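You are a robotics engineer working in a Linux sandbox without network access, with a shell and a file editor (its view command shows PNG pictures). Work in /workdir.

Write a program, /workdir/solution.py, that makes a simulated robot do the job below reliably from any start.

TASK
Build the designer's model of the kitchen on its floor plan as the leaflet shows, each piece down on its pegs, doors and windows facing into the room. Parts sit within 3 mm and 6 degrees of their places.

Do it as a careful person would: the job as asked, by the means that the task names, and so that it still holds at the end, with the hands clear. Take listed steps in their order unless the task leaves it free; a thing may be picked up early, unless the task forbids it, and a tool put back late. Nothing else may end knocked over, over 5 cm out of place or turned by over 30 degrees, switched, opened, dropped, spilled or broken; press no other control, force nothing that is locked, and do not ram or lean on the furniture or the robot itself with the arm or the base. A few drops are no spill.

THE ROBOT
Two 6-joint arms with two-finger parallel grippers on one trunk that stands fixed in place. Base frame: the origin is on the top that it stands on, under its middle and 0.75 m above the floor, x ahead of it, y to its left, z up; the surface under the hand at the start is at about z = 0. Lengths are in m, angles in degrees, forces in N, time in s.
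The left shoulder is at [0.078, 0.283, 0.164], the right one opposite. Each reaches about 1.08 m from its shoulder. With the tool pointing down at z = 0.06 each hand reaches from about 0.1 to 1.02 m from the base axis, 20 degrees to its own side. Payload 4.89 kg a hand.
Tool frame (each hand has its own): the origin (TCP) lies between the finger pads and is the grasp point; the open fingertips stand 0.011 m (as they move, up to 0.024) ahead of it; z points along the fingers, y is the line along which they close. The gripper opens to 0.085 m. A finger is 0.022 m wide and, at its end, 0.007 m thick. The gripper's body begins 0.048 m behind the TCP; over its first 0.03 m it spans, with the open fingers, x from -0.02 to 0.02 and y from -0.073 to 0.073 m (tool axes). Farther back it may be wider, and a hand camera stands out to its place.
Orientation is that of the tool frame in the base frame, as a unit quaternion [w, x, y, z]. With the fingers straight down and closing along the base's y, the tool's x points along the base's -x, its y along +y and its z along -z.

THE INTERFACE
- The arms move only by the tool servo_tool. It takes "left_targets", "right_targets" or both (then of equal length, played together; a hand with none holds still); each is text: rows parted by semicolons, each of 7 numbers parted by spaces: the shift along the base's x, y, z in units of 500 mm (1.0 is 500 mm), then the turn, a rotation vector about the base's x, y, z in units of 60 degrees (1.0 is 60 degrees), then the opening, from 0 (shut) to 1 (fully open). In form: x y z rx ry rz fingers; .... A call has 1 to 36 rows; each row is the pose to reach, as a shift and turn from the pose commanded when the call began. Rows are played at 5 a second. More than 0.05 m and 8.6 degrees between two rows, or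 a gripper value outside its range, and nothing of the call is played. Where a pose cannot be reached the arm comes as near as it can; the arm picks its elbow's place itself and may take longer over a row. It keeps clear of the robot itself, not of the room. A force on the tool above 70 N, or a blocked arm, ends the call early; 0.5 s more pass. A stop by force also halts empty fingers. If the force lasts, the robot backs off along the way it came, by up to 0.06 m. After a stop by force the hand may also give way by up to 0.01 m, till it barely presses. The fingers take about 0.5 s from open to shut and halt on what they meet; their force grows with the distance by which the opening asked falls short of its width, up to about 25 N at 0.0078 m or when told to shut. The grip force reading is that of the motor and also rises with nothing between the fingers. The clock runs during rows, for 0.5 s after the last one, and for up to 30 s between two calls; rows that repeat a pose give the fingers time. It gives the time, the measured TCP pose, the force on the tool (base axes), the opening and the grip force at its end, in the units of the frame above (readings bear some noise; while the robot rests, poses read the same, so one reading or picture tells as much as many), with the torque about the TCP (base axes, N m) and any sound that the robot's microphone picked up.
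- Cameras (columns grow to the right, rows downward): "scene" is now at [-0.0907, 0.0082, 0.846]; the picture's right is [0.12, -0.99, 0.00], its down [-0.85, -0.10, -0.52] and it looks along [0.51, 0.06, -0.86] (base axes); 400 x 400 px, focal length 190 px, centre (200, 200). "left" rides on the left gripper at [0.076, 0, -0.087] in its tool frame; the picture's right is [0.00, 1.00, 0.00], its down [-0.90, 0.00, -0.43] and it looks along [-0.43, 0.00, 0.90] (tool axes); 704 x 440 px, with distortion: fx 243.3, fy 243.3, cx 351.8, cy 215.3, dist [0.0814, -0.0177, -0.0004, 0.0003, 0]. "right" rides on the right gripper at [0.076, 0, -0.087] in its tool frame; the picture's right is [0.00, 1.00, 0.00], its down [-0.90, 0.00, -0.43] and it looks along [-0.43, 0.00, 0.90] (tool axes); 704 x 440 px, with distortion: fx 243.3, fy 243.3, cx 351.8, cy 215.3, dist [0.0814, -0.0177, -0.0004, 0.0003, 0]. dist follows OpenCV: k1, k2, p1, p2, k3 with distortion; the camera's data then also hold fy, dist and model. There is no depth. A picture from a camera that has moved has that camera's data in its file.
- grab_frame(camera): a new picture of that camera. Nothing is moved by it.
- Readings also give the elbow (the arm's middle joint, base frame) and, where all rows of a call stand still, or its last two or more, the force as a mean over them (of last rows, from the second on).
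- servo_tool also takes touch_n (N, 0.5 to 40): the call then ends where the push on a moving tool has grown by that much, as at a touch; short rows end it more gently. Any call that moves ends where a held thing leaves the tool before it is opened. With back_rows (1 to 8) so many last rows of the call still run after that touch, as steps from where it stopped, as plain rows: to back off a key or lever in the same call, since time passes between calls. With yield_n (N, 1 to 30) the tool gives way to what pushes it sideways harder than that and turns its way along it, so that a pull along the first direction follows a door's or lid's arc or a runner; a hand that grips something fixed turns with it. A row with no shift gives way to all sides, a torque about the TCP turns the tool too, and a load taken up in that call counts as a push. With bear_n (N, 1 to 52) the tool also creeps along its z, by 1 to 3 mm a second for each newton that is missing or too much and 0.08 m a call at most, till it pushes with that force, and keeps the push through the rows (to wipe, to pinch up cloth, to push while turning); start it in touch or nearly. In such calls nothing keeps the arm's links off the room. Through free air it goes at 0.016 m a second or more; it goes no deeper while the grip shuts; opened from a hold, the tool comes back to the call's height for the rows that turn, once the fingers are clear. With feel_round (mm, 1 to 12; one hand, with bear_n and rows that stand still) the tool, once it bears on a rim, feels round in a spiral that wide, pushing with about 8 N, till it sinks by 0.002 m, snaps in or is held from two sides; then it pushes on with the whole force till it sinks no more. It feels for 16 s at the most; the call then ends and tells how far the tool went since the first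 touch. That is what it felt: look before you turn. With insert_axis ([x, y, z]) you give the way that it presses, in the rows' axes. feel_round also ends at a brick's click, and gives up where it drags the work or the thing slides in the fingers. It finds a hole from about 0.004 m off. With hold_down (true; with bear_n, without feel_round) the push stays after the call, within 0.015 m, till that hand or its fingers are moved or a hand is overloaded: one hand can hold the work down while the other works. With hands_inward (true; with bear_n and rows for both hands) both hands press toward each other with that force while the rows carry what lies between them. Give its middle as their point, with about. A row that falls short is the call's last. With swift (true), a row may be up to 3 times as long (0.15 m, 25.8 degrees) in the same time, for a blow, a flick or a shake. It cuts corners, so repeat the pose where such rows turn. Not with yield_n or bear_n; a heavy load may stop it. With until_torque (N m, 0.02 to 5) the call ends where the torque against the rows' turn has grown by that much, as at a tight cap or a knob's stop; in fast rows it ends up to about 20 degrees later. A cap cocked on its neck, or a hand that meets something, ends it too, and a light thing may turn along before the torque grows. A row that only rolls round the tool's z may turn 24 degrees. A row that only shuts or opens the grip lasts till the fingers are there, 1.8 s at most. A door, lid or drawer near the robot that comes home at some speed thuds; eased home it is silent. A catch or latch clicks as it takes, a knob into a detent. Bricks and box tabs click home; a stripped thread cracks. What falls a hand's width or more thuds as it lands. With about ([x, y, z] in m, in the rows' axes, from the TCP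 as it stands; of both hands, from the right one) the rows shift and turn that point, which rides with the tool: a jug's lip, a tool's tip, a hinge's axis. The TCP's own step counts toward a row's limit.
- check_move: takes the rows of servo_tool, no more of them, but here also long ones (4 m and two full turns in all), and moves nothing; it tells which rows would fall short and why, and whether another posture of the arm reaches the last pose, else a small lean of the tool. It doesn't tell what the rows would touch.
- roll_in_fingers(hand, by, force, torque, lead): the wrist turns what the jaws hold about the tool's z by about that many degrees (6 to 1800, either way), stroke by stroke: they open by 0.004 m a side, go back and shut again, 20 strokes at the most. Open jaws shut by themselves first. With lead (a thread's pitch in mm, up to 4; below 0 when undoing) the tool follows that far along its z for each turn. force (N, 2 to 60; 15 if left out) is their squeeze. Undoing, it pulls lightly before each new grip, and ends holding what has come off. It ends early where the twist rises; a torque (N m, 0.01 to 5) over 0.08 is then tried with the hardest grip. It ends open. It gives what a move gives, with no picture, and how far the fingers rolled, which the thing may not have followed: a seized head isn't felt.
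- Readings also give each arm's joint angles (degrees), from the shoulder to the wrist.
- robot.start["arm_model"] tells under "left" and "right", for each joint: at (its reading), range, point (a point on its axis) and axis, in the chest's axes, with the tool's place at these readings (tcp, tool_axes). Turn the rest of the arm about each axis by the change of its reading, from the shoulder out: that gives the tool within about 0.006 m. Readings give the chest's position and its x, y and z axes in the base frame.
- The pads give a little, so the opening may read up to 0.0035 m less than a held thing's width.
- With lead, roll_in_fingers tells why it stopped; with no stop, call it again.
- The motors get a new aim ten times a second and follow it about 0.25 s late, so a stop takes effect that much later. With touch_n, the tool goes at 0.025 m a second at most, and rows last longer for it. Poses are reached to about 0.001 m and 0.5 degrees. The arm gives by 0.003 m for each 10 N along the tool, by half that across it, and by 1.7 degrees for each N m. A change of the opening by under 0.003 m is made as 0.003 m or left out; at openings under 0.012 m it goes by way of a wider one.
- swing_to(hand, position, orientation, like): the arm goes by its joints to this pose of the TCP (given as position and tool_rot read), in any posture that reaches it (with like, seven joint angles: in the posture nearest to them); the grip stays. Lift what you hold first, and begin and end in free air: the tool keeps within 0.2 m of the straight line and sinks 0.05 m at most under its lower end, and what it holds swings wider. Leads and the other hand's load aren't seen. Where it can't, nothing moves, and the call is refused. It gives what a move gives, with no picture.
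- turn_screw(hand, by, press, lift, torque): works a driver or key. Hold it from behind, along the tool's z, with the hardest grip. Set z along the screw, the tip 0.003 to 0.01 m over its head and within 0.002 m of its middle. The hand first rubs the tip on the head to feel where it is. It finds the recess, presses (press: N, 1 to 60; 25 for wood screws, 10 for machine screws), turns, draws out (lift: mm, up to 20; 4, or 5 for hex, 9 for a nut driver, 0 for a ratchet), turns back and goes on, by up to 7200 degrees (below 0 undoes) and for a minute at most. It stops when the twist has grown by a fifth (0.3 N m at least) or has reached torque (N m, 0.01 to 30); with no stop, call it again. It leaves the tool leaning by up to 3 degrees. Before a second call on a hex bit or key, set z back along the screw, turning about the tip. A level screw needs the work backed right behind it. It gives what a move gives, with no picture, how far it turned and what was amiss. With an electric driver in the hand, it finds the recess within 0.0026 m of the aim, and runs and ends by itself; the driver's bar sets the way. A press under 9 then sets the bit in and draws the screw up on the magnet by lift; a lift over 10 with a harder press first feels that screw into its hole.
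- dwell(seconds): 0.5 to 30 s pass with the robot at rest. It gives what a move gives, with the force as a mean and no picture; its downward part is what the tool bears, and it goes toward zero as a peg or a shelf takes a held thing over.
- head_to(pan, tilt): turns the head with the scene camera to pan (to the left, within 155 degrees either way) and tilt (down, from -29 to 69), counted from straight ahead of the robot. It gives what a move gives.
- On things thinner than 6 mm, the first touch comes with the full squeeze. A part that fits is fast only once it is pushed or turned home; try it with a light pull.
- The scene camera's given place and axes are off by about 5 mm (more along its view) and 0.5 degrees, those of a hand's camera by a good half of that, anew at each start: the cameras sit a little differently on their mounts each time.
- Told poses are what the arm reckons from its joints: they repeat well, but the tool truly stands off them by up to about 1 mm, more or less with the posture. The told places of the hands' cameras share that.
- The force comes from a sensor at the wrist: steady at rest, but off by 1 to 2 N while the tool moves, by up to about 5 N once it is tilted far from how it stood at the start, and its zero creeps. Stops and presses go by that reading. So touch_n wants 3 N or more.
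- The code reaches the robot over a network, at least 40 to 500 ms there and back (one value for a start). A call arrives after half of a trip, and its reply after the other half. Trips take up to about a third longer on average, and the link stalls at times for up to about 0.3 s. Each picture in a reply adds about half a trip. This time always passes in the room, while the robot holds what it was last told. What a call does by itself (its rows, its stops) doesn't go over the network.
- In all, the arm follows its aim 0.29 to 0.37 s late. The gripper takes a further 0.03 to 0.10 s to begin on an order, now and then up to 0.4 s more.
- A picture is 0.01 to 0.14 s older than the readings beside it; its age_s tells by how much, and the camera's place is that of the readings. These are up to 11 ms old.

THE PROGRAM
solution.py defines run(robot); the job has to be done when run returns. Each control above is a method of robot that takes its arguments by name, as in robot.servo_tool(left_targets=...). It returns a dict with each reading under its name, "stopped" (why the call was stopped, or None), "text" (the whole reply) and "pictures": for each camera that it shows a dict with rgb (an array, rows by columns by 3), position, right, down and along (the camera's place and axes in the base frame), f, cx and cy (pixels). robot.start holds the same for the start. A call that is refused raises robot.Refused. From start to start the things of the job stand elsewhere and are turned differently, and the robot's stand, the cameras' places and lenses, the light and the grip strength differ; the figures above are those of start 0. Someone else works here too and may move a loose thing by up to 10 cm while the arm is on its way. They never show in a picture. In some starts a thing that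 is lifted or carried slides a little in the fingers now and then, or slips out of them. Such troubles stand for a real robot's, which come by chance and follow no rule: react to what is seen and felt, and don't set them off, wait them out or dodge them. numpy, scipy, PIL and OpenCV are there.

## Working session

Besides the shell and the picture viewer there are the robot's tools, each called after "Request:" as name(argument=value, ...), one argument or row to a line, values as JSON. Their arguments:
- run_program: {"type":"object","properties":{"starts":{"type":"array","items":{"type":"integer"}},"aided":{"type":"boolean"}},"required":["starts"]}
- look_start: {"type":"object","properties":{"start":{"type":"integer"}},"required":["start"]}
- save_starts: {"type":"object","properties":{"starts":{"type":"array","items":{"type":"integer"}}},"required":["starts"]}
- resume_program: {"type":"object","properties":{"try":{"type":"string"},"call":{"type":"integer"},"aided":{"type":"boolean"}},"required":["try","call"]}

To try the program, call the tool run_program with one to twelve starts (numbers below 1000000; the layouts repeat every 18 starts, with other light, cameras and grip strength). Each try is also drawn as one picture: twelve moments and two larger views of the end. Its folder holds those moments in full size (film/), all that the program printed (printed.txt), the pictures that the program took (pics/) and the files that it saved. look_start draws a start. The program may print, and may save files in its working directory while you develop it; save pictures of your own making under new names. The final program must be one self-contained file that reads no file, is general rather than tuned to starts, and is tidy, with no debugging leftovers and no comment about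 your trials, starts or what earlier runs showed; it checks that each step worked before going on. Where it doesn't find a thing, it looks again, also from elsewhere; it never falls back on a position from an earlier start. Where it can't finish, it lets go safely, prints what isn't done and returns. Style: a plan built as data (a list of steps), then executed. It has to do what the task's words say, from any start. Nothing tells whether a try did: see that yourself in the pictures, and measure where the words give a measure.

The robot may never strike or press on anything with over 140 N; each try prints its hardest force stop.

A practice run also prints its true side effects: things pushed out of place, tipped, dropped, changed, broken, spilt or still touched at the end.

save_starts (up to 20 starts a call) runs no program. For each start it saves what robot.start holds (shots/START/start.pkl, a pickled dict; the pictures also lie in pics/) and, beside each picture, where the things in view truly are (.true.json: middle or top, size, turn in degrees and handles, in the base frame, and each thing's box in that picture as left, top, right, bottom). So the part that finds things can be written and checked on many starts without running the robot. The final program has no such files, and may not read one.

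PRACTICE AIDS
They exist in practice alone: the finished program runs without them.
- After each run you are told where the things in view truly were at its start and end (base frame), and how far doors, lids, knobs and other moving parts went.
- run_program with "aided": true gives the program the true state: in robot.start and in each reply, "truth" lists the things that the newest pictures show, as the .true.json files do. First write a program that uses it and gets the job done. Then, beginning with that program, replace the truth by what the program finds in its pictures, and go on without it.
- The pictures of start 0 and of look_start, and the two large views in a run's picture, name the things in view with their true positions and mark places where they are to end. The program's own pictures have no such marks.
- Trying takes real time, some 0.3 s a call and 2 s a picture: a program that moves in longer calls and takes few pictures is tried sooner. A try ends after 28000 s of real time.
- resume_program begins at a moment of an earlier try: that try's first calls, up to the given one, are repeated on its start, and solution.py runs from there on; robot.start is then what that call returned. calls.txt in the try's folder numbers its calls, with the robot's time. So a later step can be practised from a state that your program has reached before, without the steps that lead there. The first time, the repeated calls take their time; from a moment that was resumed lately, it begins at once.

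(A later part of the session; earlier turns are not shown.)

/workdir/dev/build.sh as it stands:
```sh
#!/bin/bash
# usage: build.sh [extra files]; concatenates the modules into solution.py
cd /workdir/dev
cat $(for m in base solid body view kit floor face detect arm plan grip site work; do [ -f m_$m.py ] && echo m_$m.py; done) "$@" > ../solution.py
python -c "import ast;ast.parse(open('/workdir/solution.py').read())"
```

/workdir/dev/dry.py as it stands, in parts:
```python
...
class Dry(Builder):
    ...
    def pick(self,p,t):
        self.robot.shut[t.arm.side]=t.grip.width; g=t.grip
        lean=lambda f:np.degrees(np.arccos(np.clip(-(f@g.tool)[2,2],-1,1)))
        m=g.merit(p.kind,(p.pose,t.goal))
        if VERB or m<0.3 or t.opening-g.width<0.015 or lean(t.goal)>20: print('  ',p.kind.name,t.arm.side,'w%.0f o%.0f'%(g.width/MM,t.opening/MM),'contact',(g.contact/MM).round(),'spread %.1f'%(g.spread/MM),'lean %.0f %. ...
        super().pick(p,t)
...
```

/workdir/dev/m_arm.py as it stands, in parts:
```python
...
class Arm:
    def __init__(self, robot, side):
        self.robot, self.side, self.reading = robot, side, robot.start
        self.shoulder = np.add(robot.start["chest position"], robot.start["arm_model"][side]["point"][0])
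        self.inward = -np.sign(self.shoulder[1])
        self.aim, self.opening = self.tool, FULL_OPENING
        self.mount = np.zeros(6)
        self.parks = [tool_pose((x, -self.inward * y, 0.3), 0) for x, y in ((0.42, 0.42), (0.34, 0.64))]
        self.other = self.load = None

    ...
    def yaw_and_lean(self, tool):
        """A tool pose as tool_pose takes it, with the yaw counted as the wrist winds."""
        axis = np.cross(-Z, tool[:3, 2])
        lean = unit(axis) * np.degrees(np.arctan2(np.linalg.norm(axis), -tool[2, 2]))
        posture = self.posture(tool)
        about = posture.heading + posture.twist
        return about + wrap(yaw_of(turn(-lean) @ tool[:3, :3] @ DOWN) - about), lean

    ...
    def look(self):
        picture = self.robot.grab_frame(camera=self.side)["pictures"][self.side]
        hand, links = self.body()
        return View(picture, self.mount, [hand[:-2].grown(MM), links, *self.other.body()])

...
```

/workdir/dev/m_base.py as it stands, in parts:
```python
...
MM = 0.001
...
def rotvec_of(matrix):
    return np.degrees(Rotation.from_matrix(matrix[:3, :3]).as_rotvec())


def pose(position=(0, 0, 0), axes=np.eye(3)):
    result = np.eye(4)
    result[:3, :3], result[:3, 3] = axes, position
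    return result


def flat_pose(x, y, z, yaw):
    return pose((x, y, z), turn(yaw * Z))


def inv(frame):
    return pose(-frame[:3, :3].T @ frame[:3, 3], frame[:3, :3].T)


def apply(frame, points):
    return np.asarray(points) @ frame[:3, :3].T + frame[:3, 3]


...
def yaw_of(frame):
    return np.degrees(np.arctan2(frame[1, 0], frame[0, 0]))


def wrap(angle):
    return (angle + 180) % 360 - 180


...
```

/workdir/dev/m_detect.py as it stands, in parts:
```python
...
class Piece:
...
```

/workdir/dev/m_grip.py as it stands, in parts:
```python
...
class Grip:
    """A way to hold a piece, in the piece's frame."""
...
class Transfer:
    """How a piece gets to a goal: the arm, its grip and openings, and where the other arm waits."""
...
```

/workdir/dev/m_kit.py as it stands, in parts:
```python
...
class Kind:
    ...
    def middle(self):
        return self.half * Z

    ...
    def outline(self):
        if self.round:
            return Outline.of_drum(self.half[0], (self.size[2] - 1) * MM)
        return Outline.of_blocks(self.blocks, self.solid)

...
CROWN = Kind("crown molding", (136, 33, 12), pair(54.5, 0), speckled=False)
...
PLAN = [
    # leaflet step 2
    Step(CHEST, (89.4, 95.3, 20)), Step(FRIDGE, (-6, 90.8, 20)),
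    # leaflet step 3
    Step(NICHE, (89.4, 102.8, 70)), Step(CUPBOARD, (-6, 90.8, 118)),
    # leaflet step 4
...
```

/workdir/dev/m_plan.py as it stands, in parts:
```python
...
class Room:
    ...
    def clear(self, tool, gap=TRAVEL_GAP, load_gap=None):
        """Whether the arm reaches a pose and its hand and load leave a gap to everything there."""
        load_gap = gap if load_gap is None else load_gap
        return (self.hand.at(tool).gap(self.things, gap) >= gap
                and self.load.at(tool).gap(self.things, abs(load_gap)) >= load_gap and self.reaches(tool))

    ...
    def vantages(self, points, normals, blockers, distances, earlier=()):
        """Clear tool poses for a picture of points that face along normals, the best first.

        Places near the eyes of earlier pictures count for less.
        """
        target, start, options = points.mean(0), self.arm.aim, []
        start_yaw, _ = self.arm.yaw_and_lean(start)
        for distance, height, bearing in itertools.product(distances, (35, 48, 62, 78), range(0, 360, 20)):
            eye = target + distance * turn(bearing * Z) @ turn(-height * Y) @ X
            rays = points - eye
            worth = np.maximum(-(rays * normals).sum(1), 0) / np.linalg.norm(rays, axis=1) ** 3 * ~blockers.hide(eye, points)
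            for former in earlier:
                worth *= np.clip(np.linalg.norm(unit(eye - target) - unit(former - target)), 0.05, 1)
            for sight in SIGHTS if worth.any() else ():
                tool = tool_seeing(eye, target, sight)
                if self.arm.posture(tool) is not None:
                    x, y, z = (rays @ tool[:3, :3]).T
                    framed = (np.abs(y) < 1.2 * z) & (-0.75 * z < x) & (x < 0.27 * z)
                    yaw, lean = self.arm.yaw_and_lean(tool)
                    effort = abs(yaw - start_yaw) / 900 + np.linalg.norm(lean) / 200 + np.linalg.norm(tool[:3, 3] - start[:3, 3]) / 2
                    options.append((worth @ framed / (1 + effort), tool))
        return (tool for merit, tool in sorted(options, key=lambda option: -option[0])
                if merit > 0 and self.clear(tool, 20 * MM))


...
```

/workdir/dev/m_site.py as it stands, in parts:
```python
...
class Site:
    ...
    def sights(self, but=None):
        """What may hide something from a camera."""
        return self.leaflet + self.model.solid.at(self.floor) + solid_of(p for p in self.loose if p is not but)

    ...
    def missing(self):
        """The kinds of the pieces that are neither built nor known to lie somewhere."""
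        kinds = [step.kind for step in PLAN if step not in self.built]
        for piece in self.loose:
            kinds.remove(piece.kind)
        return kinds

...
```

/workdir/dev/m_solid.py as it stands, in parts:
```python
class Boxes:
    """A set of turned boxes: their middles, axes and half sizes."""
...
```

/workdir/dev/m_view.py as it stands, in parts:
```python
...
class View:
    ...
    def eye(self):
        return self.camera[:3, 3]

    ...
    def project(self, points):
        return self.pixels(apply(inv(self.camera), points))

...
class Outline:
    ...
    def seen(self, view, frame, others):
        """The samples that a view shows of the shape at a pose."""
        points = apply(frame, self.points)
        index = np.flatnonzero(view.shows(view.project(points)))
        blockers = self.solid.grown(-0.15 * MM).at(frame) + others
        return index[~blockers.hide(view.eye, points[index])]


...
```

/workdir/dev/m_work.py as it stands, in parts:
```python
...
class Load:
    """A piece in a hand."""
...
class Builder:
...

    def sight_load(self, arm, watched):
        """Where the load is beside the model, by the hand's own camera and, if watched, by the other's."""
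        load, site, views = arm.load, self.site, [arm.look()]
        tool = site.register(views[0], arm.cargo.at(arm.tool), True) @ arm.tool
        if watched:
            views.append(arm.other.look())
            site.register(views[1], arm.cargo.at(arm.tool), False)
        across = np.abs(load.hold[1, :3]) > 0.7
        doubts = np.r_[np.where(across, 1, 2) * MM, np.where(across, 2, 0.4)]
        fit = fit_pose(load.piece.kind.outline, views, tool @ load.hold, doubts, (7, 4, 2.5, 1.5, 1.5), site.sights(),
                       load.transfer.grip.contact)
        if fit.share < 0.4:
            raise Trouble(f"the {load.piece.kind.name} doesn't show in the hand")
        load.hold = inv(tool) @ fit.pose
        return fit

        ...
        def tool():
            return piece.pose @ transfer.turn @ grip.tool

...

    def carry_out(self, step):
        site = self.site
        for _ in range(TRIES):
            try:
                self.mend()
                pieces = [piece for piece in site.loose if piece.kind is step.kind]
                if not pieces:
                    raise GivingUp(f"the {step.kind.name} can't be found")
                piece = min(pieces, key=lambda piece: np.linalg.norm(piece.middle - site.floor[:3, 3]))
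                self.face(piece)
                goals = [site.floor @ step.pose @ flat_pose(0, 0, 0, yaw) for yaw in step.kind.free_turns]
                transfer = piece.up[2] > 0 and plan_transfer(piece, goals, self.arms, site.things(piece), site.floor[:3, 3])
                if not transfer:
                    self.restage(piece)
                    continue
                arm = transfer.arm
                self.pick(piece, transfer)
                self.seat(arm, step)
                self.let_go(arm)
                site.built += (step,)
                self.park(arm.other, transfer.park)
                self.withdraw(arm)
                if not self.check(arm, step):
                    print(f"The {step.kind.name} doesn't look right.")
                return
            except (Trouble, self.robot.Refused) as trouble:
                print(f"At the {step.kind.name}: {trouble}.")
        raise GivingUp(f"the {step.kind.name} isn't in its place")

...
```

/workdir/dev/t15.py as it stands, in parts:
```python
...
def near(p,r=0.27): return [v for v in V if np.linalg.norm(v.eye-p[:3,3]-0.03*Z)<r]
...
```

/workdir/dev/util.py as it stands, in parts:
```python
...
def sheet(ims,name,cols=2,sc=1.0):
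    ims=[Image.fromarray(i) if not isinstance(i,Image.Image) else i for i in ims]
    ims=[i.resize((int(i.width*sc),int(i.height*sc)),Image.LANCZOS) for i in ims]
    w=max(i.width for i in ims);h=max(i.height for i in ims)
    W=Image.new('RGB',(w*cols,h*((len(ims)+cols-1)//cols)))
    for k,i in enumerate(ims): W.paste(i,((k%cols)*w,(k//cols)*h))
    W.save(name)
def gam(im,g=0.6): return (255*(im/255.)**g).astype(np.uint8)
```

```bash
cd /workdir/dev && df -h /workdir | tail -1 && cat > x_log.py <<'E'


# ---- development log (not part of the final program) ----
import pickle, time, traceback
LOG, STATE = [], dict(pics=0, t=0.0, truth=None, b=None)
def say(*a): print('%6.0f' % STATE['t'], *a, flush=True)
def r1(v, k=1): return np.round(np.asarray(v, float), k).tolist()
def snap(b):
    s = b.site
    return dict(pic=STATE['pics'], t=STATE['t'], floor=s.floor, leaflet=vars(s.leaflet), racks=vars(s.racks), built=[PLAN.index(st) for st in s.built],
        loose=[(p.kind.name, p.pose, p.tumbled) for p in s.loose],
        arms={a.side: dict(reading={k: v for k, v in a.reading.items() if k not in ('pictures', 'text', 'truth', 'arm_model')}, aim=a.aim, mount=a.mount, opening=a.opening,
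            load=a.load and dict(name=a.load.piece.kind.name, hold=a.load.hold, grip=vars(a.load.transfer.grip), goal=a.load.transfer.goal)) for a in b.arms})
class Spy:
    def __init__(s, robot): s._r = robot; s.start = robot.start; s.Refused = robot.Refused
    def __getattr__(s, name):
        f = getattr(s._r, name)
        def g(**k):
            r = f(**k); STATE['t'] = r.get('time', STATE['t'])
            if name == 'grab_frame':
                STATE['pics'] += 1; STATE['truth'] = r.get('truth')
                LOG.append(('pic', k['camera'], r.get('truth'), {a.side: ({k: v for k, v in a.reading.items() if k not in ('pictures', 'text', 'truth', 'arm_model')}, a.mount) for a in STATE['b'].arms}))
            if r.get('stopped'): say('STOPPED', r['stopped'][:200])
            t = r.get('text', '')
            for w in ('thud', 'click', 'crack', 'sound'):
                if w in t: say('SOUND', t[max(0, t.index(w) - 60):t.index(w) + 80].replace('\n', ' ')); break
            return r
        return g
def wrap_method(cls, name, before=None, after=None):
    f = getattr(cls, name)
    def g(self, *a, **k):
        if cls is Builder and self.site is not None: LOG.append((name, snap(self), [getattr(x, 'side', None) or getattr(getattr(x, 'kind', None), 'name', None) or (x if isinstance(x, (bool, np.bool_, np.ndarray)) else None) for x in a]))
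        if before: before(self, *a, **k)
        r = f(self, *a, **k)
        if after: after(self, r, *a, **k)
        return r
    setattr(cls, name, g)
_fit_pose = fit_pose
FITS = []
def fit_pose(*a, **k):
    r = _fit_pose(*a, **k); FITS.append((r, a[2])); del FITS[:-60]; return r
def fs(f): return '%.2f/%d' % (f.share, f.count)
def true_of(kind, near):
    tt = [t for t in STATE['truth'] or [] if t['name'].endswith(kind.name)]
    return min(tt, key=lambda t: np.linalg.norm(t['centre'][:2] - near[:2])) if tt else None
def _pick(b, p, t):
    g = t.grip
    say('PICK', p.kind.name, t.arm.side, 'at', r1(p.middle, 3), 'yaw %.0f' % yaw_of(p.pose), 'w%.0f o%.0f' % (g.width / MM, t.opening / MM), 'contact', r1(g.contact / MM, 0), 'lean', r1(t.arm.yaw_and_lean(p.pose @ t.turn @ g.tool)[1][:2], 0))
def _picked(b, r, p, t): say('  width %.1f' % (t.arm.width / MM), 'force', r1(t.arm.force), 'torque', t.arm.reading[t.arm.side + '_torque'])
def _confirm(b, a, p): FITS.clear(); STATE['was'] = p.pose
def _confirmed(b, r, a, p):
    t = true_of(p.kind, p.middle); d = inv(STATE['was']) @ p.pose
    say('  confirm', fs(FITS[0][0]), 'moved', r1(d[:3, 3] / MM), r1(yaw_of(d)), 'true-est', t and r1((t['centre'][:2] - p.middle[:2]) / MM))
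def _sight(b, a, w): FITS.clear(); STATE['was'] = b.site.floor
def _sighted(b, fit, a, w):
    ld = a.load; k = ld.piece.kind; st = STATE['step']
    d = inv(b.site.floor @ st.pose) @ fit.pose; sl = inv(ld.hold @ pose(ld.transfer.grip.contact)) @ inv(ld.transfer.grip.tool) @ pose(ld.transfer.grip.contact); sl = inv(sl)
    sd = max(np.sqrt(np.linalg.eigvalsh((J @ fit.covariance @ J.T)[:2, :2]).max()) for h in k.hole_points for J in [np.c_[np.eye(3), np.radians(np.cross(np.eye(3), h - ld.transfer.grip.contact)).T]])
    pm = inv(STATE['was'] @ st.pose) @ b.site.floor @ st.pose
    say('  sight', ' '.join(fs(f) for f, _ in FITS[:4]), 'at', r1(d[:3, 3] / MM), r1(wrap(2 * rotvec_of(d @ flat_pose(0, 0, 0, -180 * round(yaw_of(d) / 180)))) / 2), 'slid', r1(sl[:3, 3] / MM), r1(rotvec_of(sl)), 'sd %.2f' % (sd / MM), 'plate', r1(pm[:2, 3] / MM), r1(yaw_of(pm), 2))
def _push(b, a, home): STATE['f'] = a.force
def _pushed(b, r, a, home): say('  push', r, 'force', r1(a.force - STATE['f']), 'off', r1((a.tool[:3, 3] - a.aim[:3, 3]) / MM))
def _checked(b, r, a, st):
    f = FITS[-1][0]; d = inv(b.site.floor @ st.pose) @ f.pose
    say('  check', r, fs(FITS[-2][0]), fs(f), r1(d[:3, 3] / MM), r1(rotvec_of(d)))
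def _step(b, st): STATE['step'] = st
def _surveyed(b, r): say('survey', r1(b.site.floor[:2, 3], 4), r1(yaw_of(b.site.floor), 2), 'missing', [k.name for k in b.site.missing()], [(p.kind.name[:5], int(p.share * 100)) for p in b.site.loose if p.share < 0.7])
def _searched(b, r, spot): say('search', r1(spot, 2), 'missing', [k.name for k in b.site.missing()], [(p.kind.name[:5], int(p.share * 100), r1(p.middle, 3), p.tumbled) for p in b.site.loose[-2:] + b.site.doubtful[:2]])
def _face(b, p): STATE['n'] = STATE['pics']
def _faced(b, r, p):
    t = true_of(p.kind, p.middle)
    if len(p.scores) > 1: say('face', p.kind.name, p.faced, r1(p.scores, 2), 'looks', STATE['pics'] - STATE['n'])
wrap_method(Builder, 'pick', _pick, _picked)
wrap_method(Builder, 'confirm', _confirm, _confirmed)
wrap_method(Builder, 'sight_load', _sight, _sighted)
wrap_method(Builder, 'push', _push, _pushed)
wrap_method(Builder, 'check', None, _checked)
wrap_method(Builder, 'carry_out', _step)
wrap_method(Builder, 'survey', lambda b: STATE.update(b=b), _surveyed)
wrap_method(Builder, 'search', None, _searched)
wrap_method(Builder, 'face', _face, _faced)
wrap_method(Builder, 'watch', None, lambda b, r, a: say('  watch', r))
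_run = run
def run(robot):
    t0 = time.process_time()
    try:
        _run(Spy(robot))
    except Exception:
        traceback.print_exc(); print(traceback.format_exc())
    finally:
        pickle.dump(LOG, open('log.pkl', 'wb')); say('end cpu', round(time.process_time() - t0), 'pics', STATE['pics'])
E
./build.sh x_log.py
```

```text
/dev/vda        252G  2.5G   79G   3% /
```

Request:
run_program(
  starts=[0,10],
  aided=true,
)

```text
start 0: the program ran to its end; ended at 770 s after 342 calls; force stops 0; side effects: km crown is still touched; picture: runs/014_start0/film.png
truly, at the start (base frame, m): model floor middle [0.346, 0.046, 0.013], turned -89.0 degrees; model drawer chest middle [0.277, -0.251, 0.028], turned -90.0 degrees; model beadboard niche middle [0.324, -0.195, 0.017], turned -90.0 degrees; model china cupboard middle [0.409, -0.217, 0.024], turned -100.0 degrees; model pantry middle [0.671, -0.247, 0.066], turned -13.0 degrees; model pantry middle [0.408, -0.303, 0.066], turned -100.0 degrees; model crown molding middle [0.156, -0.282, 0.006], turned 1.0 degrees; model fridge middle [0.669, 0.388, 0.052], turned -156.0 degrees; model fridge cupboard middle [0.584, 0.354, 0.016], turned 147.0 degrees; model island base middle [0.325, 0.313, 0.025], turned -180.0 degrees; model island top middle [0.194, 0.339, 0.005], turned 15.0 degrees; model sink unit middle [0.498, 0.364, 0.024], turned -168.0 degrees; model sink counter middle [0.414, 0.312, 0.012], turned 162.0 degrees; model microwave middle [0.21, -0.347, 0.009], turned 34.0 degrees; model pedal bin middle [0.624, -0.215, 0.012], turned 128.0 degrees; model hutch wall middle [0.29, 0.526, 0.078], turned 4.0 degrees
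truly, at the end (base frame, m): model floor middle [0.346, 0.046, 0.013], turned -89.0 degrees; model drawer chest middle [0.442, -0.043, 0.048], turned -89.0 degrees; model beadboard niche middle [0.45, -0.042, 0.087], turned -89.0 degrees; model china cupboard middle [0.447, -0.042, 0.121], turned -89.0 degrees; model pantry middle [0.443, -0.097, 0.086], turned -89.0 degrees; model pantry middle [0.442, 0.012, 0.086], turned -89.0 degrees; model crown molding middle [0.44, -0.034, 0.16], turned -90.0 degrees; model fridge middle [0.437, 0.053, 0.072], turned -89.0 degrees; model fridge cupboard middle [0.437, 0.053, 0.134], turned -90.0 degrees; model island base middle [0.325, 0.313, 0.025], turned -180.0 degrees; model island top middle [0.194, 0.339, 0.005], turned 15.0 degrees; model sink unit middle [0.498, 0.364, 0.024], turned -168.0 degrees; model sink counter middle [0.414, 0.312, 0.012], turned 162.0 degrees; model microwave middle [0.21, -0.347, 0.009], turned 34.0 degrees; model arch middle [0.294, 0.476, 0.078], turned 4.0 degrees; model patio door wall middle [0.467, -0.414, 0.071], turned -91.0 degrees
-0.2, 0.3, 7.8] [-0.2, -0.0, -0.2] slid [0.4, 0.8, 0.2] [0.0, 0.3, -0.2] sd 1.08 plate [0.0, 0.3] -0.0
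   682   push True force [-0.7, 0.1, 10.9] off [0.9, -0.6, 4.4]
   682   sight 0.96/677 0.75/59 at [0.3, -0.9, 8.3] [-0.1, 3.1, 0.4] slid [0.6, -0.9, 4.6] [0.0, 3.0, -0.2] sd 2.01 plate [-0.0, -0.0] -0.01
   691   watch True
   691   sight 0.98/663 0.89/360 0.74/172 at [2.9, -1.8, 12.2] [-0.2, 3.5, 0.6] slid [3.3, -0.8, 2.7] [-0.0, 3.8, 0.2] sd 0.23 plate [-0.1, -0.1] 0.0
   698   push False force [-2.6, 0.5, 9.8] off [0.6, -0.1, 4.2]
   700   sight 0.94/685 0.83/459 0.71/167 at [0.1, 0.7, 9.0] [0.1, 0.9, -0.2] slid [2.8, -0.4, 3.0] [0.0, 4.7, 0.4] sd 0.49 plate [-0.3, 0.4] 0.07
   707   push False force [-1.7, 0.0, 9.0] off [0.7, -0.1, 4.4]
   709   sight 0.92/633 0.83/472 0.76/161 at [-0.4, 1.7, 9.0] [0.3, 1.5, 0.1] slid [3.6, -0.3, 2.6] [0.1, 6.4, 0.6] sd 0.28 plate [0.1, -0.2] -0.03
   715   push False force [-1.0, 0.9, 9.2] off [0.4, 0.0, 4.4]
   717   sight 0.96/545 0.86/436 0.59/177 at [1.2, -0.6, 7.3] [0.0, 0.2, 0.6] slid [4.4, -0.5, 1.4] [0.2, 6.4, 1.0] sd 0.38 plate [0.2, 0.1] 0.0
   723   push False force [-0.9, -0.5, 7.8] off [0.1, 0.1, 2.5]
   725   sight 0.90/572 0.78/434 0.55/166 at [-0.5, 0.6, 8.1] [0.0, -0.4, 0.2] slid [4.8, -0.3, 0.6] [0.3, 6.2, 0.9] sd 0.40 plate [0.1, -0.2] -0.07
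   731   push False force [-0.7, 1.0, 6.3] off [-0.2, 0.2, 2.3]
   733   sight 0.95/553 0.85/439 0.58/166 at [1.5, -0.0, 8.4] [0.2, 0.1, 0.2] slid [4.9, -0.2, 0.7] [0.3, 6.4, 1.0] sd 0.39 plate [-0.2, 0.1] 0.07
   739   push False force [-1.5, -0.2, 6.0] off [0.4, 0.1, 2.2]
   741   sight 0.92/581 0.69/462 0.62/169 at [0.6, 2.0, 8.1] [0.1, -0.1, -0.2] slid [6.1, 0.0, -0.6] [0.4, 6.5, 0.8] sd 0.42 plate [-0.2, 0.1] -0.05
   749   push True force [-0.7, 0.5, 11.8] off [0.5, -0.3, 4.5]
   749   sight 0.93/546 0.79/374 0.63/172 at [-0.2, -1.3, 4.5] [0.2, -0.1, 0.3] slid [4.7, -0.5, 0.6] [0.4, 6.5, 1.0] sd 0.36 plate [0.3, 0.0] 0.02
   753   sight 0.94/561 0.78/331 0.59/176 at [1.3, -1.7, 9.5] [0.0, 0.1, 0.4] slid [6.1, -0.5, -0.6] [0.5, 6.7, 0.9] sd 0.38 plate [-0.1, -0.3] -0.07
   759   push False force [-1.3, 0.3, 9.3] off [0.5, -0.1, 3.5]
   761   sight 0.96/580 0.85/463 0.67/166 at [2.1, 1.6, 8.4] [0.2, 2.1, -0.2] slid [6.4, 0.3, -0.7] [0.5, 8.6, 1.0] sd 0.42 plate [-0.1, 0.4] 0.1
   768   push False force [-2.2, 0.7, 7.5] off [-0.3, -0.3, 3.6]
At the crown molding: the crown molding doesn't go on its pegs.
Not done: still holding.
   770 end cpu 130 pics 101

start 10: the program ran to its end; ended at 259 s after 86 calls; force stops 0; side effects: none; picture: runs/014_start10/film.png
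truly, at the start (base frame, m): model floor middle [0.353, -0.059, 0.013], turned -85.0 degrees; model drawer chest middle [0.299, -0.329, 0.028], turned 1.0 degrees; model beadboard niche middle [0.52, -0.499, 0.017], turned -130.0 degrees; model china cupboard middle [0.421, -0.359, 0.024], turned -108.0 degrees; model pantry middle [0.476, -0.391, 0.066], turned 11.0 degrees; model pantry middle [0.178, -0.314, 0.066], turned 2.0 degrees; model crown molding middle [0.225, -0.345, 0.006], turned -91.0 degrees; model fridge middle [0.535, 0.263, 0.052], turned 42.0 degrees; model fridge cupboard middle [0.655, 0.26, 0.016], turned 28.0 degrees; model island base middle [0.334, 0.232, 0.025], turned 180.0 degrees; model island top middle [0.242, 0.239, 0.005], turned -4.0 degrees; model sink unit middle [0.459, 0.226, 0.024], turned 174.0 degrees; model sink counter middle [0.399, 0.243, 0.012], turned 178.0 degrees; model hutch wall middle [0.349, 0.408, 0.078], turned -7.0 degrees; model arch middle [0.343, 0.358, 0.078], turned -7.0 degrees; model patio door wall middle [0.332, -0.485, 0.071], turned -91.0 degrees
truly, at the end (base frame, m): model floor middle [0.353, -0.059, 0.013], turned -85.0 degrees; model drawer chest middle [0.457, -0.139, 0.048], turned -85.0 degrees; model beadboard niche middle [0.52, -0.499, 0.017], turned -130.0 degrees; model china cupboard middle [0.421, -0.359, 0.024], turned -108.0 degrees; model pantry middle [0.476, -0.391, 0.066], turned 11.0 degrees; model pantry middle [0.178, -0.314, 0.066], turned 2.0 degrees; model crown molding middle [0.225, -0.345, 0.006], turned -91.0 degrees; model fridge middle [0.535, 0.263, 0.052], turned 42.0 degrees; model fridge cupboard middle [0.655, 0.26, 0.016], turned 28.0 degrees;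 model island base middle [0.334, 0.232, 0.025], turned 180.0 degrees; model island top middle [0.242, 0.239, 0.005], turned -4.0 degrees; model sink unit middle [0.459, 0.226, 0.024], turned 174.0 degrees; model sink counter middle [0.399, 0.243, 0.012], turned 178.0 degrees; model pedal bin middle [0.171, -0.249, 0.012], turned -11.0 degrees; model hutch wall middle [0.349, 0.408, 0.078], turned -7.0 degrees; model arch middle [0.343, 0.358, 0.078], turned -7.0 degrees
 ('micro', 60, [-0.286, -0.148, 0.011], True), ('micro', 48, [-0.077, 0.067, 0.013], True), ('micro', 43, [-0.078, 0.067, 0.009], False)]
   196 face drawer chest True [0.0, -2.74] looks 0
   196 PICK drawer chest right at [0.299, -0.329, 0.025] yaw 0 w33 o49 contact [-0.0, 0.0, 35.0] lean [-0.0, -0.0]
   215   confirm 0.83/89 moved [0.0, 0.0, 0.0] 0.0 true-est [0.1, 0.4]
   219   confirm 0.99/91 moved [0.7, 0.4, 0.0] -0.0 true-est [-0.5, -0.1]
   230   width 32.9 force [0.1, 0.4, -1.0] torque [-0.08, 0.01, -0.03]
   240   sight 0.92/294 0.95/77 at [-1.3, 1.3, 17.2] [-0.2, 0.3, 0.4] slid [-0.7, 0.2, 1.8] [0.0, 0.4, -0.2] sd 0.33 plate [0.2, -1.3] -0.51
   245   sight 0.89/270 0.95/77 at [0.3, 0.2, 8.0] [-0.1, 0.4, -0.2] slid [-1.1, -0.1, 1.9] [-0.0, 0.6, -0.2] sd 0.30 plate [-0.2, -0.1] 0.03
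   252   push True force [-1.0, -1.4, 5.3] off [0.5, 0.4, 2.9]
   252   sight 0.83/215 0.97/77 at [-0.4, 0.6, 1.8] [0.1, 0.4, 0.1] slid [-1.1, 0.1, 2.0] [-0.0, 0.8, -0.2] sd 0.31 plate [-0.1, 0.1] 0.03
   258   check True 0.88/542 0.86/92 [0.2, 0.8, 1.8] [0.0, -0.1, 0.1]
   258 face fridge True [0.0, -0.47] looks 0
   258 PICK fridge left at [0.536, 0.264, 0.049] yaw 42 w50 o66 contact [0.0, -0.0, 83.0] lean [0.0, 0.0]
At the fridge: the right hand has no room.
   258 face fridge True [0.0, -0.47] looks 0
   258 PICK fridge left at [0.536, 0.264, 0.049] yaw 42 w50 o66 contact [0.0, -0.0, 83.0] lean [0.0, 0.0]
At the fridge: the right hand has no room.
   258 face fridge True [0.0, -0.47] looks 0
   258 PICK fridge left at [0.536, 0.264, 0.049] yaw 42 w50 o66 contact [0.0, -0.0, 83.0] lean [0.0, 0.0]
At the fridge: the right hand has no room.
   258 face fridge True [0.0, -0.47] looks 0
   258 PICK fridge left at [0.536, 0.264, 0.049] yaw 42 w50 o66 contact [0.0, -0.0, 83.0] lean [0.0, 0.0]
At the fridge: the right hand has no room.
   258 face fridge True [0.0, -0.47] looks 0
   258 PICK fridge left at [0.536, 0.264, 0.049] yaw 42 w50 o66 contact [0.0, -0.0, 83.0] lean [0.0, 0.0]
At the fridge: the right hand has no room.
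   258 face fridge True [0.0, -0.47] looks 0
   258 PICK fridge left at [0.536, 0.264, 0.049] yaw 42 w50 o66 contact [0.0, -0.0, 83.0] lean [0.0, 0.0]
At the fridge: the right hand has no room.
   258 face fridge True [0.0, -0.47] looks 0
   258 PICK fridge left at [0.536, 0.264, 0.049] yaw 42 w50 o66 contact [0.0, -0.0, 83.0] lean [0.0, 0.0]
At the fridge: the right hand has no room.
Not done: the fridge isn't in its place.
   258 end cpu 96 pics 30
```

```bash
cd /workdir && head -75 runs/014_start0/printed.txt | cut -c1-175; head -4 runs/014_start10/printed.txt | cut -c1-400
```

```text
   105 survey [0.3455, 0.0448] -88.75 missing [] [('china', 68), ('balus', 68), ('drawe', 68), ('islan', 68), ('fridg', 65), ('arch', 58)]
   148 face drawer chest True [0.65, -0.07] looks 1
   148 PICK drawer chest right at [0.277, -0.252, 0.025] yaw -91 w33 o49 contact [-0.0, 0.0, 35.0] lean [-0.0, -0.0]
   159   confirm 0.87/89 moved [0.0, 0.0, 0.0] 0.0 true-est [-0.2, 1.0]
   162   confirm 0.97/89 moved [-0.0, 0.1, 0.0] 0.2 true-est [-0.3, 1.0]
   172   width 32.8 force [-0.1, -0.4, -1.5] torque [0.06, 0.0, -0.01]
   179   sight 0.89/294 1.00/74 at [-1.4, 0.8, 17.0] [-0.1, -0.2, 0.6] slid [-1.0, -0.5, 1.6] [0.0, -0.2, 0.1] sd 0.31 plate [0.3, -1.5] -0.5
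   184   sight 0.86/264 0.96/73 at [0.2, 0.1, 8.1] [-0.2, 0.4, 0.1] slid [-1.0, -0.8, 1.8] [-0.0, -0.0, 0.2] sd 0.34 plate [0.0, -0.1] 0.01
   190   push True force [-0.2, -0.2, 5.7] off [0.5, -0.1, 2.3]
   190   sight 0.84/229 0.99/75 at [0.1, 0.5, 1.1] [0.1, 0.2, 0.1] slid [-0.8, -0.5, 1.5] [-0.1, 0.2, 0.2] sd 0.29 plate [0.0, 0.2] -0.01
   195   check True 0.90/506 0.92/87 [0.9, 0.6, 0.3] [-0.1, -0.2, -0.1]
   210 face fridge True [0.0, 0.43] looks 1
   210 PICK fridge left at [0.67, 0.39, 0.049] yaw -157 w50 o66 contact [0.0, -0.0, 83.0] lean [0.0, -0.0]
   218   confirm 0.96/85 moved [0.0, 0.0, -0.0] -0.0 true-est [-1.2, -1.5]
   221   confirm 0.96/129 moved [0.0, 0.1, -0.0] 0.1 true-est [-1.2, -1.4]
   231   width 49.9 force [-0.4, 1.1, -1.5] torque [-0.14, -0.06, -0.03]
   242   sight 0.90/611 0.96/94 at [-0.5, 0.8, 16.7] [-0.0, 0.3, -0.4] slid [-0.2, 1.3, 1.1] [-0.1, 0.0, 0.1] sd 0.29 plate [0.6, 0.7] 0.57
   247   sight 0.92/594 0.92/95 at [0.2, 0.0, 7.8] [0.0, -0.2, 0.1] slid [0.1, 1.0, 1.0] [-0.2, -0.0, 0.2] sd 0.31 plate [-0.0, 0.2] 0.09
   254   push True force [1.0, -0.7, 4.0] off [-0.1, -0.4, 1.9]
   254   sight 0.93/558 0.86/94 at [0.0, -0.6, 0.8] [0.1, -0.1, -0.2] slid [-0.5, 0.6, 1.4] [0.1, -0.0, 0.3] sd 0.31 plate [-0.1, 0.1] 0.0
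   258   check True 0.96/816 0.97/133 [-0.4, -0.8, 0.7] [-0.3, 0.3, 0.0]
   258 face beadboard niche True [0.0, 0.41] looks 0
   258 PICK beadboard niche right at [0.324, -0.195, 0.014] yaw -90 w18 o34 contact [-0.0, 0.0, 14.0] lean [0.0, 0.0]
   270   confirm 1.00/78 moved [0.0, 0.0, 0.0] -0.0 true-est [-0.1, 0.5]
   273   confirm 0.87/77 moved [-0.1, -0.1, 0.0] -0.1 true-est [-0.0, 0.4]
   283   width 17.9 force [-0.2, -0.8, -0.8] torque [0.1, -0.01, 0.0]
   290   sight 0.88/406 0.95/43 at [0.5, 2.1, 17.2] [0.1, 0.1, 0.5] slid [0.2, -0.5, 1.5] [0.0, -0.0, 0.1] sd 0.43 plate [-0.3, -2.3] -0.63
   294   sight 0.92/378 1.00/43 at [-0.4, 0.1, 8.0] [0.2, 0.1, -0.0] slid [0.1, -0.5, 1.6] [0.1, -0.0, 0.0] sd 0.43 plate [-0.0, -0.2] -0.02
   301   push True force [-2.0, -1.5, 7.5] off [0.5, -0.4, 2.7]
   301   sight 0.92/360 1.00/43 at [0.6, 0.2, 0.8] [-0.1, -0.2, -0.0] slid [0.3, -0.7, 1.1] [0.0, -0.3, 0.1] sd 0.43 plate [-0.1, 0.0] 0.02
   306   check True 0.93/558 0.88/77 [0.5, 0.3, 1.2] [-0.0, -0.4, -0.1]
   322 face fridge cupboard True [0.82, 0.0] looks 1
   322 PICK fridge cupboard left at [0.584, 0.353, 0.016] yaw 148 w50 o66 contact [0.0, -0.0, 17.0] lean [0.0, 0.0]
   329   confirm 1.00/81 moved [0.0, 0.0, 0.0] 0.0 true-est [-0.2, 0.7]
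   332   confirm 1.00/101 moved [-0.1, -0.1, 0.0] 0.2 true-est [-0.3, 0.7]
   342   width 49.9 force [-0.3, 1.2, -1.9] torque [-0.16, 0.0, -0.02]
   354   sight 0.94/830 1.00/54 at [0.1, -2.7, 16.9] [0.6, -0.3, -0.9] slid [-0.0, -1.6, 1.3] [0.2, -0.1, 0.2] sd 0.32 plate [0.5, 0.9] 0.69
   359   sight 0.95/806 0.98/54 at [-0.2, 0.2, 8.2] [-0.2, 0.2, 0.3] slid [0.3, -1.3, 1.0] [0.0, -0.2, 0.3] sd 0.32 plate [0.2, 0.1] -0.0
   366   push True force [-1.3, 1.0, 5.8] off [0.1, -0.3, 1.8]
   366   sight 0.92/779 1.00/53 at [0.2, 0.4, 0.7] [0.2, -0.1, -0.1] slid [-0.0, -1.2, 0.9] [-0.1, -0.3, 0.3] sd 0.37 plate [-0.2, -0.0] -0.03
   371   check True 0.95/934 0.96/101 [-0.1, -0.3, 1.2] [-0.2, -0.1, 0.1]
   385 face pantry True [0.83, 0.0] looks 1
   385 PICK pantry right at [0.408, -0.303, 0.063] yaw -100 w33 o49 contact [-0.0, 0.0, 112.0] lean [0.0, 0.0]
   397   confirm 0.85/78 moved [0.0, -0.0, 0.0] -0.0 true-est [0.1, 0.0]
   399   confirm 0.83/104 moved [-0.0, -0.0, 0.0] -0.0 true-est [0.1, 0.0]
   409   width 32.8 force [-0.5, -1.1, -1.9] torque [0.14, -0.08, -0.01]
   418   sight 0.96/491 0.88/90 at [8.6, -8.7, 92.4] [-0.3, 0.4, 0.7] slid [-0.5, -0.8, 0.5] [-0.3, 0.0, -0.0] sd 0.35 plate [-0.5, -1.4] -0.64
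   427   sight 0.91/442 1.00/16 at [-0.7, 0.7, 7.9] [0.2, 0.4, 0.2] slid [-0.4, -0.8, 0.3] [-0.2, 0.5, -0.0] sd 3.22 plate [0.0, -0.1] 0.0
   434   push True force [-2.3, 1.8, 6.8] off [0.6, 0.4, 3.3]
   434   sight 0.94/437 1.00/16 at [-2.0, 0.1, 1.9] [-0.2, 1.0, -0.2] slid [-0.0, -0.8, 0.0] [-0.2, 1.5, -0.0] sd 3.17 plate [0.0, 0.2] -0.0
   445   watch True
   445   sight 0.91/382 0.89/664 0.80/110 at [1.6, -0.9, 7.7] [-0.2, 0.1, -0.5] slid [1.1, -1.1, -0.9] [-0.3, 0.9, -0.0] sd 0.45 plate [-0.1, -0.0] 0.08
   452   push True force [-0.2, -2.4, 5.8] off [-0.0, 0.1, 2.0]
   452   sight 0.90/385 0.88/642 0.82/105 at [0.0, -0.6, 0.8] [-0.2, -0.1, 0.1] slid [1.1, -1.3, -0.9] [-0.4, 1.2, -0.1] sd 0.46 plate [0.1, -0.1] -0.03
   464   check True 0.93/654 0.74/42 [0.2, 0.4, 0.6] [-0.3, -0.1, 0.2]
   464 face china cupboard True [0.0, 2.89] looks 0
   464 PICK china cupboard right at [0.41, -0.218, 0.024] yaw -101 w22 o38 contact [-0.0, 0.0, 32.0] lean [0.0, -0.0]
   471   confirm 0.74/81 moved [0.0, 0.0, 0.0] 0.0 true-est [-1.2, 0.7]
   474   confirm 0.76/80 moved [0.1, -0.1, 0.0] -0.5 true-est [-1.1, 0.7]
   484   width 22.1 force [-0.4, -0.9, -1.3] torque [0.1, -0.05, -0.01]
   492   sight 0.91/458 0.80/60 at [9.6, -0.4, 17.7] [-0.0, -0.0, -0.1] slid [0.0, -0.3, 1.7] [-0.1, -0.2, 0.1] sd 0.44 plate [-0.1, -0.3] -0.03
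   497   sight 0.87/392 0.90/31 at [0.6, 0.6, 7.3] [-0.0, -0.4, -0.1] slid [0.2, -0.5, 1.2] [-0.1, -0.7, 0.1] sd 0.87 plate [-0.0, -0.1] -0.01
   504   push True force [-1.1, 0.1, 4.7] off [-0.0, 0.1, 2.5]
   504   sight 0.90/373 0.96/26 at [-0.0, -0.8, 0.7] [0.0, -0.2, 0.4] slid [0.0, -0.4, 1.2] [-0.1, -0.5, 0.1] sd 0.87 plate [-0.4, 0.8] -0.07
   509   check True 0.91/579 0.85/72 [-0.0, 0.3, 1.2] [0.0, -0.2, 0.3]
   520 face pantry True [-0.46, 0.0] looks 1
   520 PICK pantry right at [0.672, -0.247, 0.063] yaw -12 w33 o49 contact [-0.0, 0.0, 110.0] lean [-0.0, 0.0]
   527   confirm 0.79/102 moved [0.2, -0.1, 0.0] 0.9 true-est [-0.8, 0.5]
   538   width 32.8 force [0.3, -1.1, -1.4] torque [0.14, 0.04, 0.01]
   548   sight 0.96/368 0.98/49 at [8.5, -0.6, 17.1] [0.2, 0.7, 0.1] slid [0.1, -0.2, 1.4] [0.1, 0.7, -0.0] sd 1.25 plate [-0.4, 0.4] -0.01
   554   sight 0.92/368 0.94/36 at [0.0, -1.0, 7.5] [-0.1, 0.1, 0.0] slid [-0.3, -0.7, 1.6] [0.0, 1.0, -0.0] sd 2.71 plate [-0.3, -0.0] 0.12
   560   push True force [-0.6, 0.2, 5.6] off [0.1, 0.7, 1.9]
   560   sight 0.98/343 1.00/30 at [0.8, -0.5, 0.7] [-0.2, -0.6, -0.2] slid [-0.7, -0.7, 1.8] [0.0, 0.2, -0.0] sd 2.76 plate [-0.5, 0.3] 0.08
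   565   check True 0.90/501 0.94/70 [0.2, -0.5, 1.8] [-0.3, 0.2, 0.1]
   565 PICK crown molding right at [0.155, -0.283, 0.006] yaw 2 w33 o49 contact [17.0, 0.0, 9.0] lean [-1.0, 33.0]
   118 survey [0.3541, -0.0588] -84.62 missing ['microwave'] [('beadb', 69), ('fridg', 69), ('balus', 66), ('arch', 62)]
   196 search [-0.08, -0.06, 0.01] missing [] [('arch', 62, [0.343, 0.357, 0.078], False), ('micro', 60, [-0.286, -0.148, 0.011], True), ('micro', 48, [-0.077, 0.067, 0.013], True), ('micro', 43, [-0.078, 0.067, 0.009], False)]
   196 face drawer chest True [0.0, -2.74] looks 0
   196 PICK drawer chest right at [0.299, -0.329, 0.025] yaw 0 w33 o49 contact [-0.0, 0.0, 35.0] lean [-0.0, -0.0]
```

View /workdir/runs/014_start0/film.png

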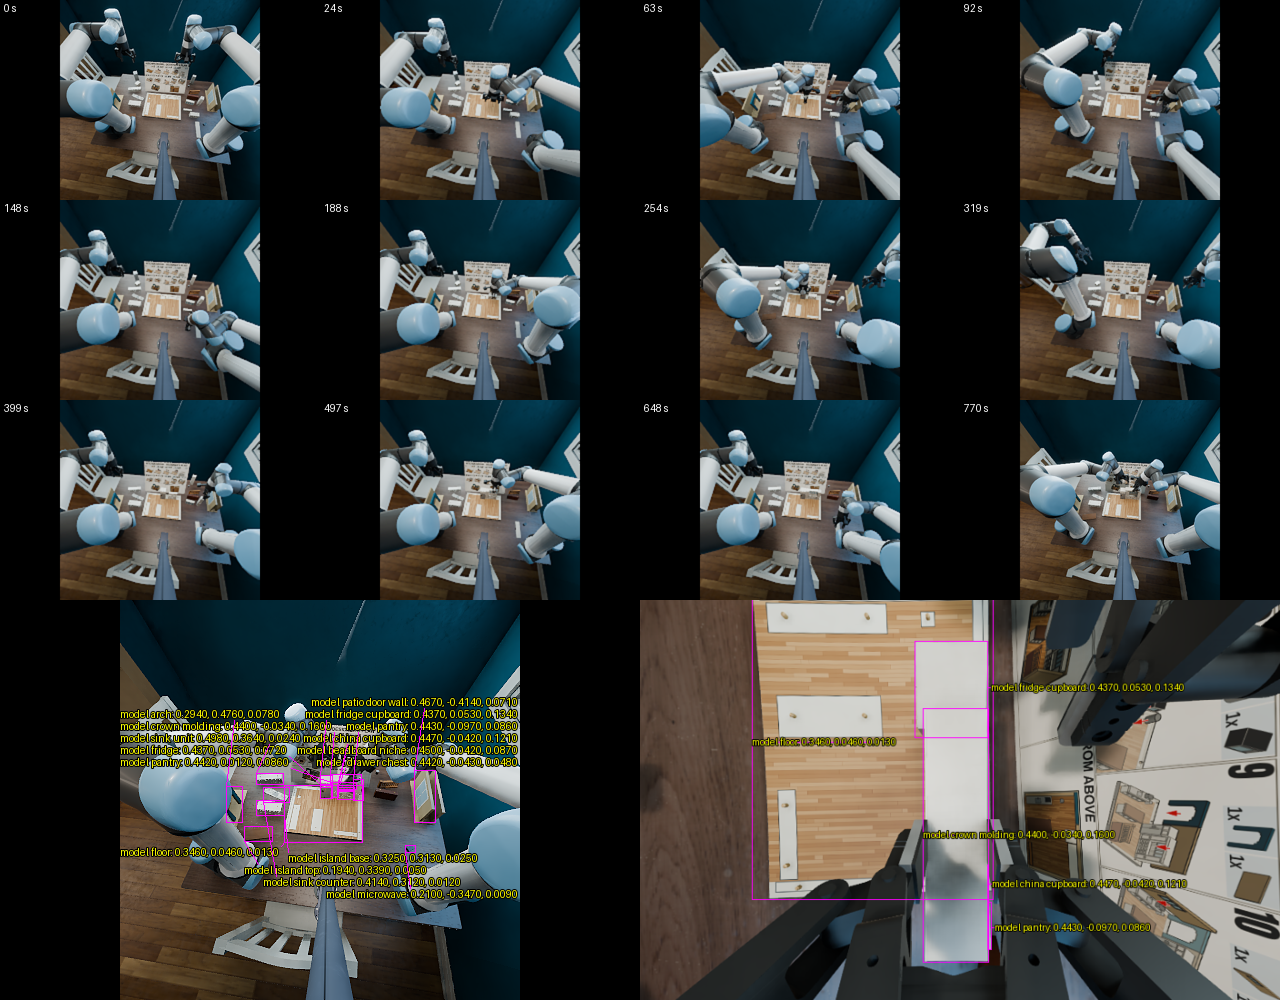

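```bash
cd /workdir && sed -n 75,84p runs/014_start0/printed.txt | cut -c1-175; cat > dev/rp.py <<'E'
from dv import *
import util
KD={st.kind.name:st.kind for st in PLAN}
def r1(v,k=1): return np.round(np.asarray(v,float),k).tolist()
class Run:
    def __init__(s,name):
        s.dir=glob.glob(f'/workdir/runs/{name}')[0]; s.log=pickle.load(open(s.dir+'/log.pkl','rb'))
        s.files=sorted([f for f in glob.glob(s.dir+'/pics/*.png') if not os.path.basename(f).startswith('000')],key=lambda f:int(os.path.basename(f).split('_')[0]))
        s.pics=[e for e in s.log if e[0]=='pic']; s.start=pickle.load(open('/workdir/shots/0/start.pkl','rb')); s.next=0
    class Refused(Exception): pass
    def grab_frame(s,camera):
        f=s.files[s.next]; assert camera in f,(f,camera); s.next+=1; return dict(pictures={camera:util.load(f)})
    def events(s,*names): return [e for e in s.log if e[0] in names]
    def view(s,i):
        _,cam,truth,arms=s.pics[i]; b=Builder(s); s.next=i
        for a in b.arms: a.reading,a.mount=arms[a.side]
        return [a for a in b.arms if a.side==cam][0].look()
    def truth(s,i): return s.pics[i][2]
    def restore(s,e):
        d=e[1]; b=Builder(s); s.next=d['pic']; site=b.site=Site(d['floor'],np.eye(4),[])
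        site.leaflet=Boxes(**d['leaflet']); site.racks=Boxes(**d['racks']); site.built=tuple(PLAN[i] for i in d['built'])
        site.loose=[Piece(KD[n],p,tumbled=t) for n,p,t in d['loose']]
        for a in b.arms:
            x=d['arms'][a.side]; a.reading,a.aim,a.mount,a.opening=x['reading'],x['aim'],x['mount'],x['opening']
            if x['load']:
                l=x['load']; a.load=Load(Piece(KD[l['name']],np.eye(4)),Transfer(a,Grip(**l['grip']),np.eye(4),l['goal'],0,0,None),l['hold'])
        b.by={a.side:a for a in b.arms}
        return b
def overlay(v,items,centre,half=90,sc=4,g=1.0):
    c=np.clip(v.project(centre[None])[0].astype(int),half,np.array(v.rgb.shape[1::-1])-half); x0,y0=c-half
    im=cv2.resize(gam(v.rgb[y0:y0+2*half,x0:x0+2*half].clip(0,255),g),None,fx=sc,fy=sc,interpolation=cv2.INTER_CUBIC)
    for pts,col in items:
        for p in v.project(pts):
            q=np.round((p-[x0,y0]+0.5)*sc-0.5).astype(int)
            if 0<=q[0]<im.shape[1] and 0<=q[1]<im.shape[0]: im[q[1]:q[1]+2,q[0]:q[0]+2]=col
    return im
def seen_pts(outline,v,frame,others): return apply(frame,outline.points[outline.seen(v,frame,others)])
E
cat > dev/t31.py <<'E'
from rp import *
R=Run('014_start0'); ims=[]
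E=[e for e in R.events('sight_load') if e[1]['arms'][e[2][0]]['load']['name']=='crown molding']
for e in [E[0],E[1],E[3]]:
    b=R.restore(e); a=b.by[e[2][0]]; i=R.next; V=[]
    look=Arm.look
    Arm.look=lambda s:(V.append(look(s)),V[-1])[1]
    fit=b.sight_load(a,e[2][1]); Arm.look=look
    print([ (t['centre'],t['turn']) for t in R.truth(i) if 'crown' in t['name']],apply(fit.pose,CROWN.middle).round(4))
    for v in V: ims.append(overlay(v,[(seen_pts(CROWN.outline,v,fit.pose,b.site.sights()),(255,0,0))],apply(fit.pose,CROWN.middle),150,2))
sheet(ims,'/tmp/a.png',2)
E
python dev/t31.py
```

```text
   565 PICK crown molding right at [0.155, -0.283, 0.006] yaw 2 w33 o49 contact [17.0, 0.0, 9.0] lean [-1.0, 33.0]
   574   confirm 0.61/114 moved [0.0, 0.0, 0.0] -0.0 true-est [1.5, 0.8]
   577   confirm 0.64/116 moved [-0.4, 0.0, 0.0] 0.0 true-est [1.8, 0.8]
   587   width 32.8 force [0.4, -0.7, -3.4] torque [0.04, 0.28, -0.08]
   590 STOPPED stopped in row 4 (right hand): the held thing left the tool; the commanded pose is now the measured one
At the crown molding: the right arm was stopped in row 4 (right hand): the held thing left the tool; the commanded pose is now the measured one.
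   630 search [0.2, -0.28, 0.09] missing [] [('arch', 58, [0.29, 0.473, 0.078], False), ('crown', 74, [0.16, -0.282, 0.007], True), ('crown', 43, [0.152, -0.197, 0.007], True)
   630 face crown molding True [0.0, -0.87] looks 0
   630 PICK crown molding right at [0.16, -0.282, 0.007] yaw 0 w33 o49 contact [7.0, 0.0, 9.0] lean [-2.0, 33.0]
   645   confirm 0.80/114 moved [0.0, 0.0, 0.0] 0.0 true-est [-0.4, 0.1]Traceback (most recent call last):
  File "/workdir/dev/t31.py", line 9, in <module>
    print([ (t['centre'],t['turn']) for t in R.truth(i) if 'crown' in t['name']],apply(fit.pose,CROWN.middle).round(4))
                         ~^^^^^^^^
KeyError: 'turn'
```

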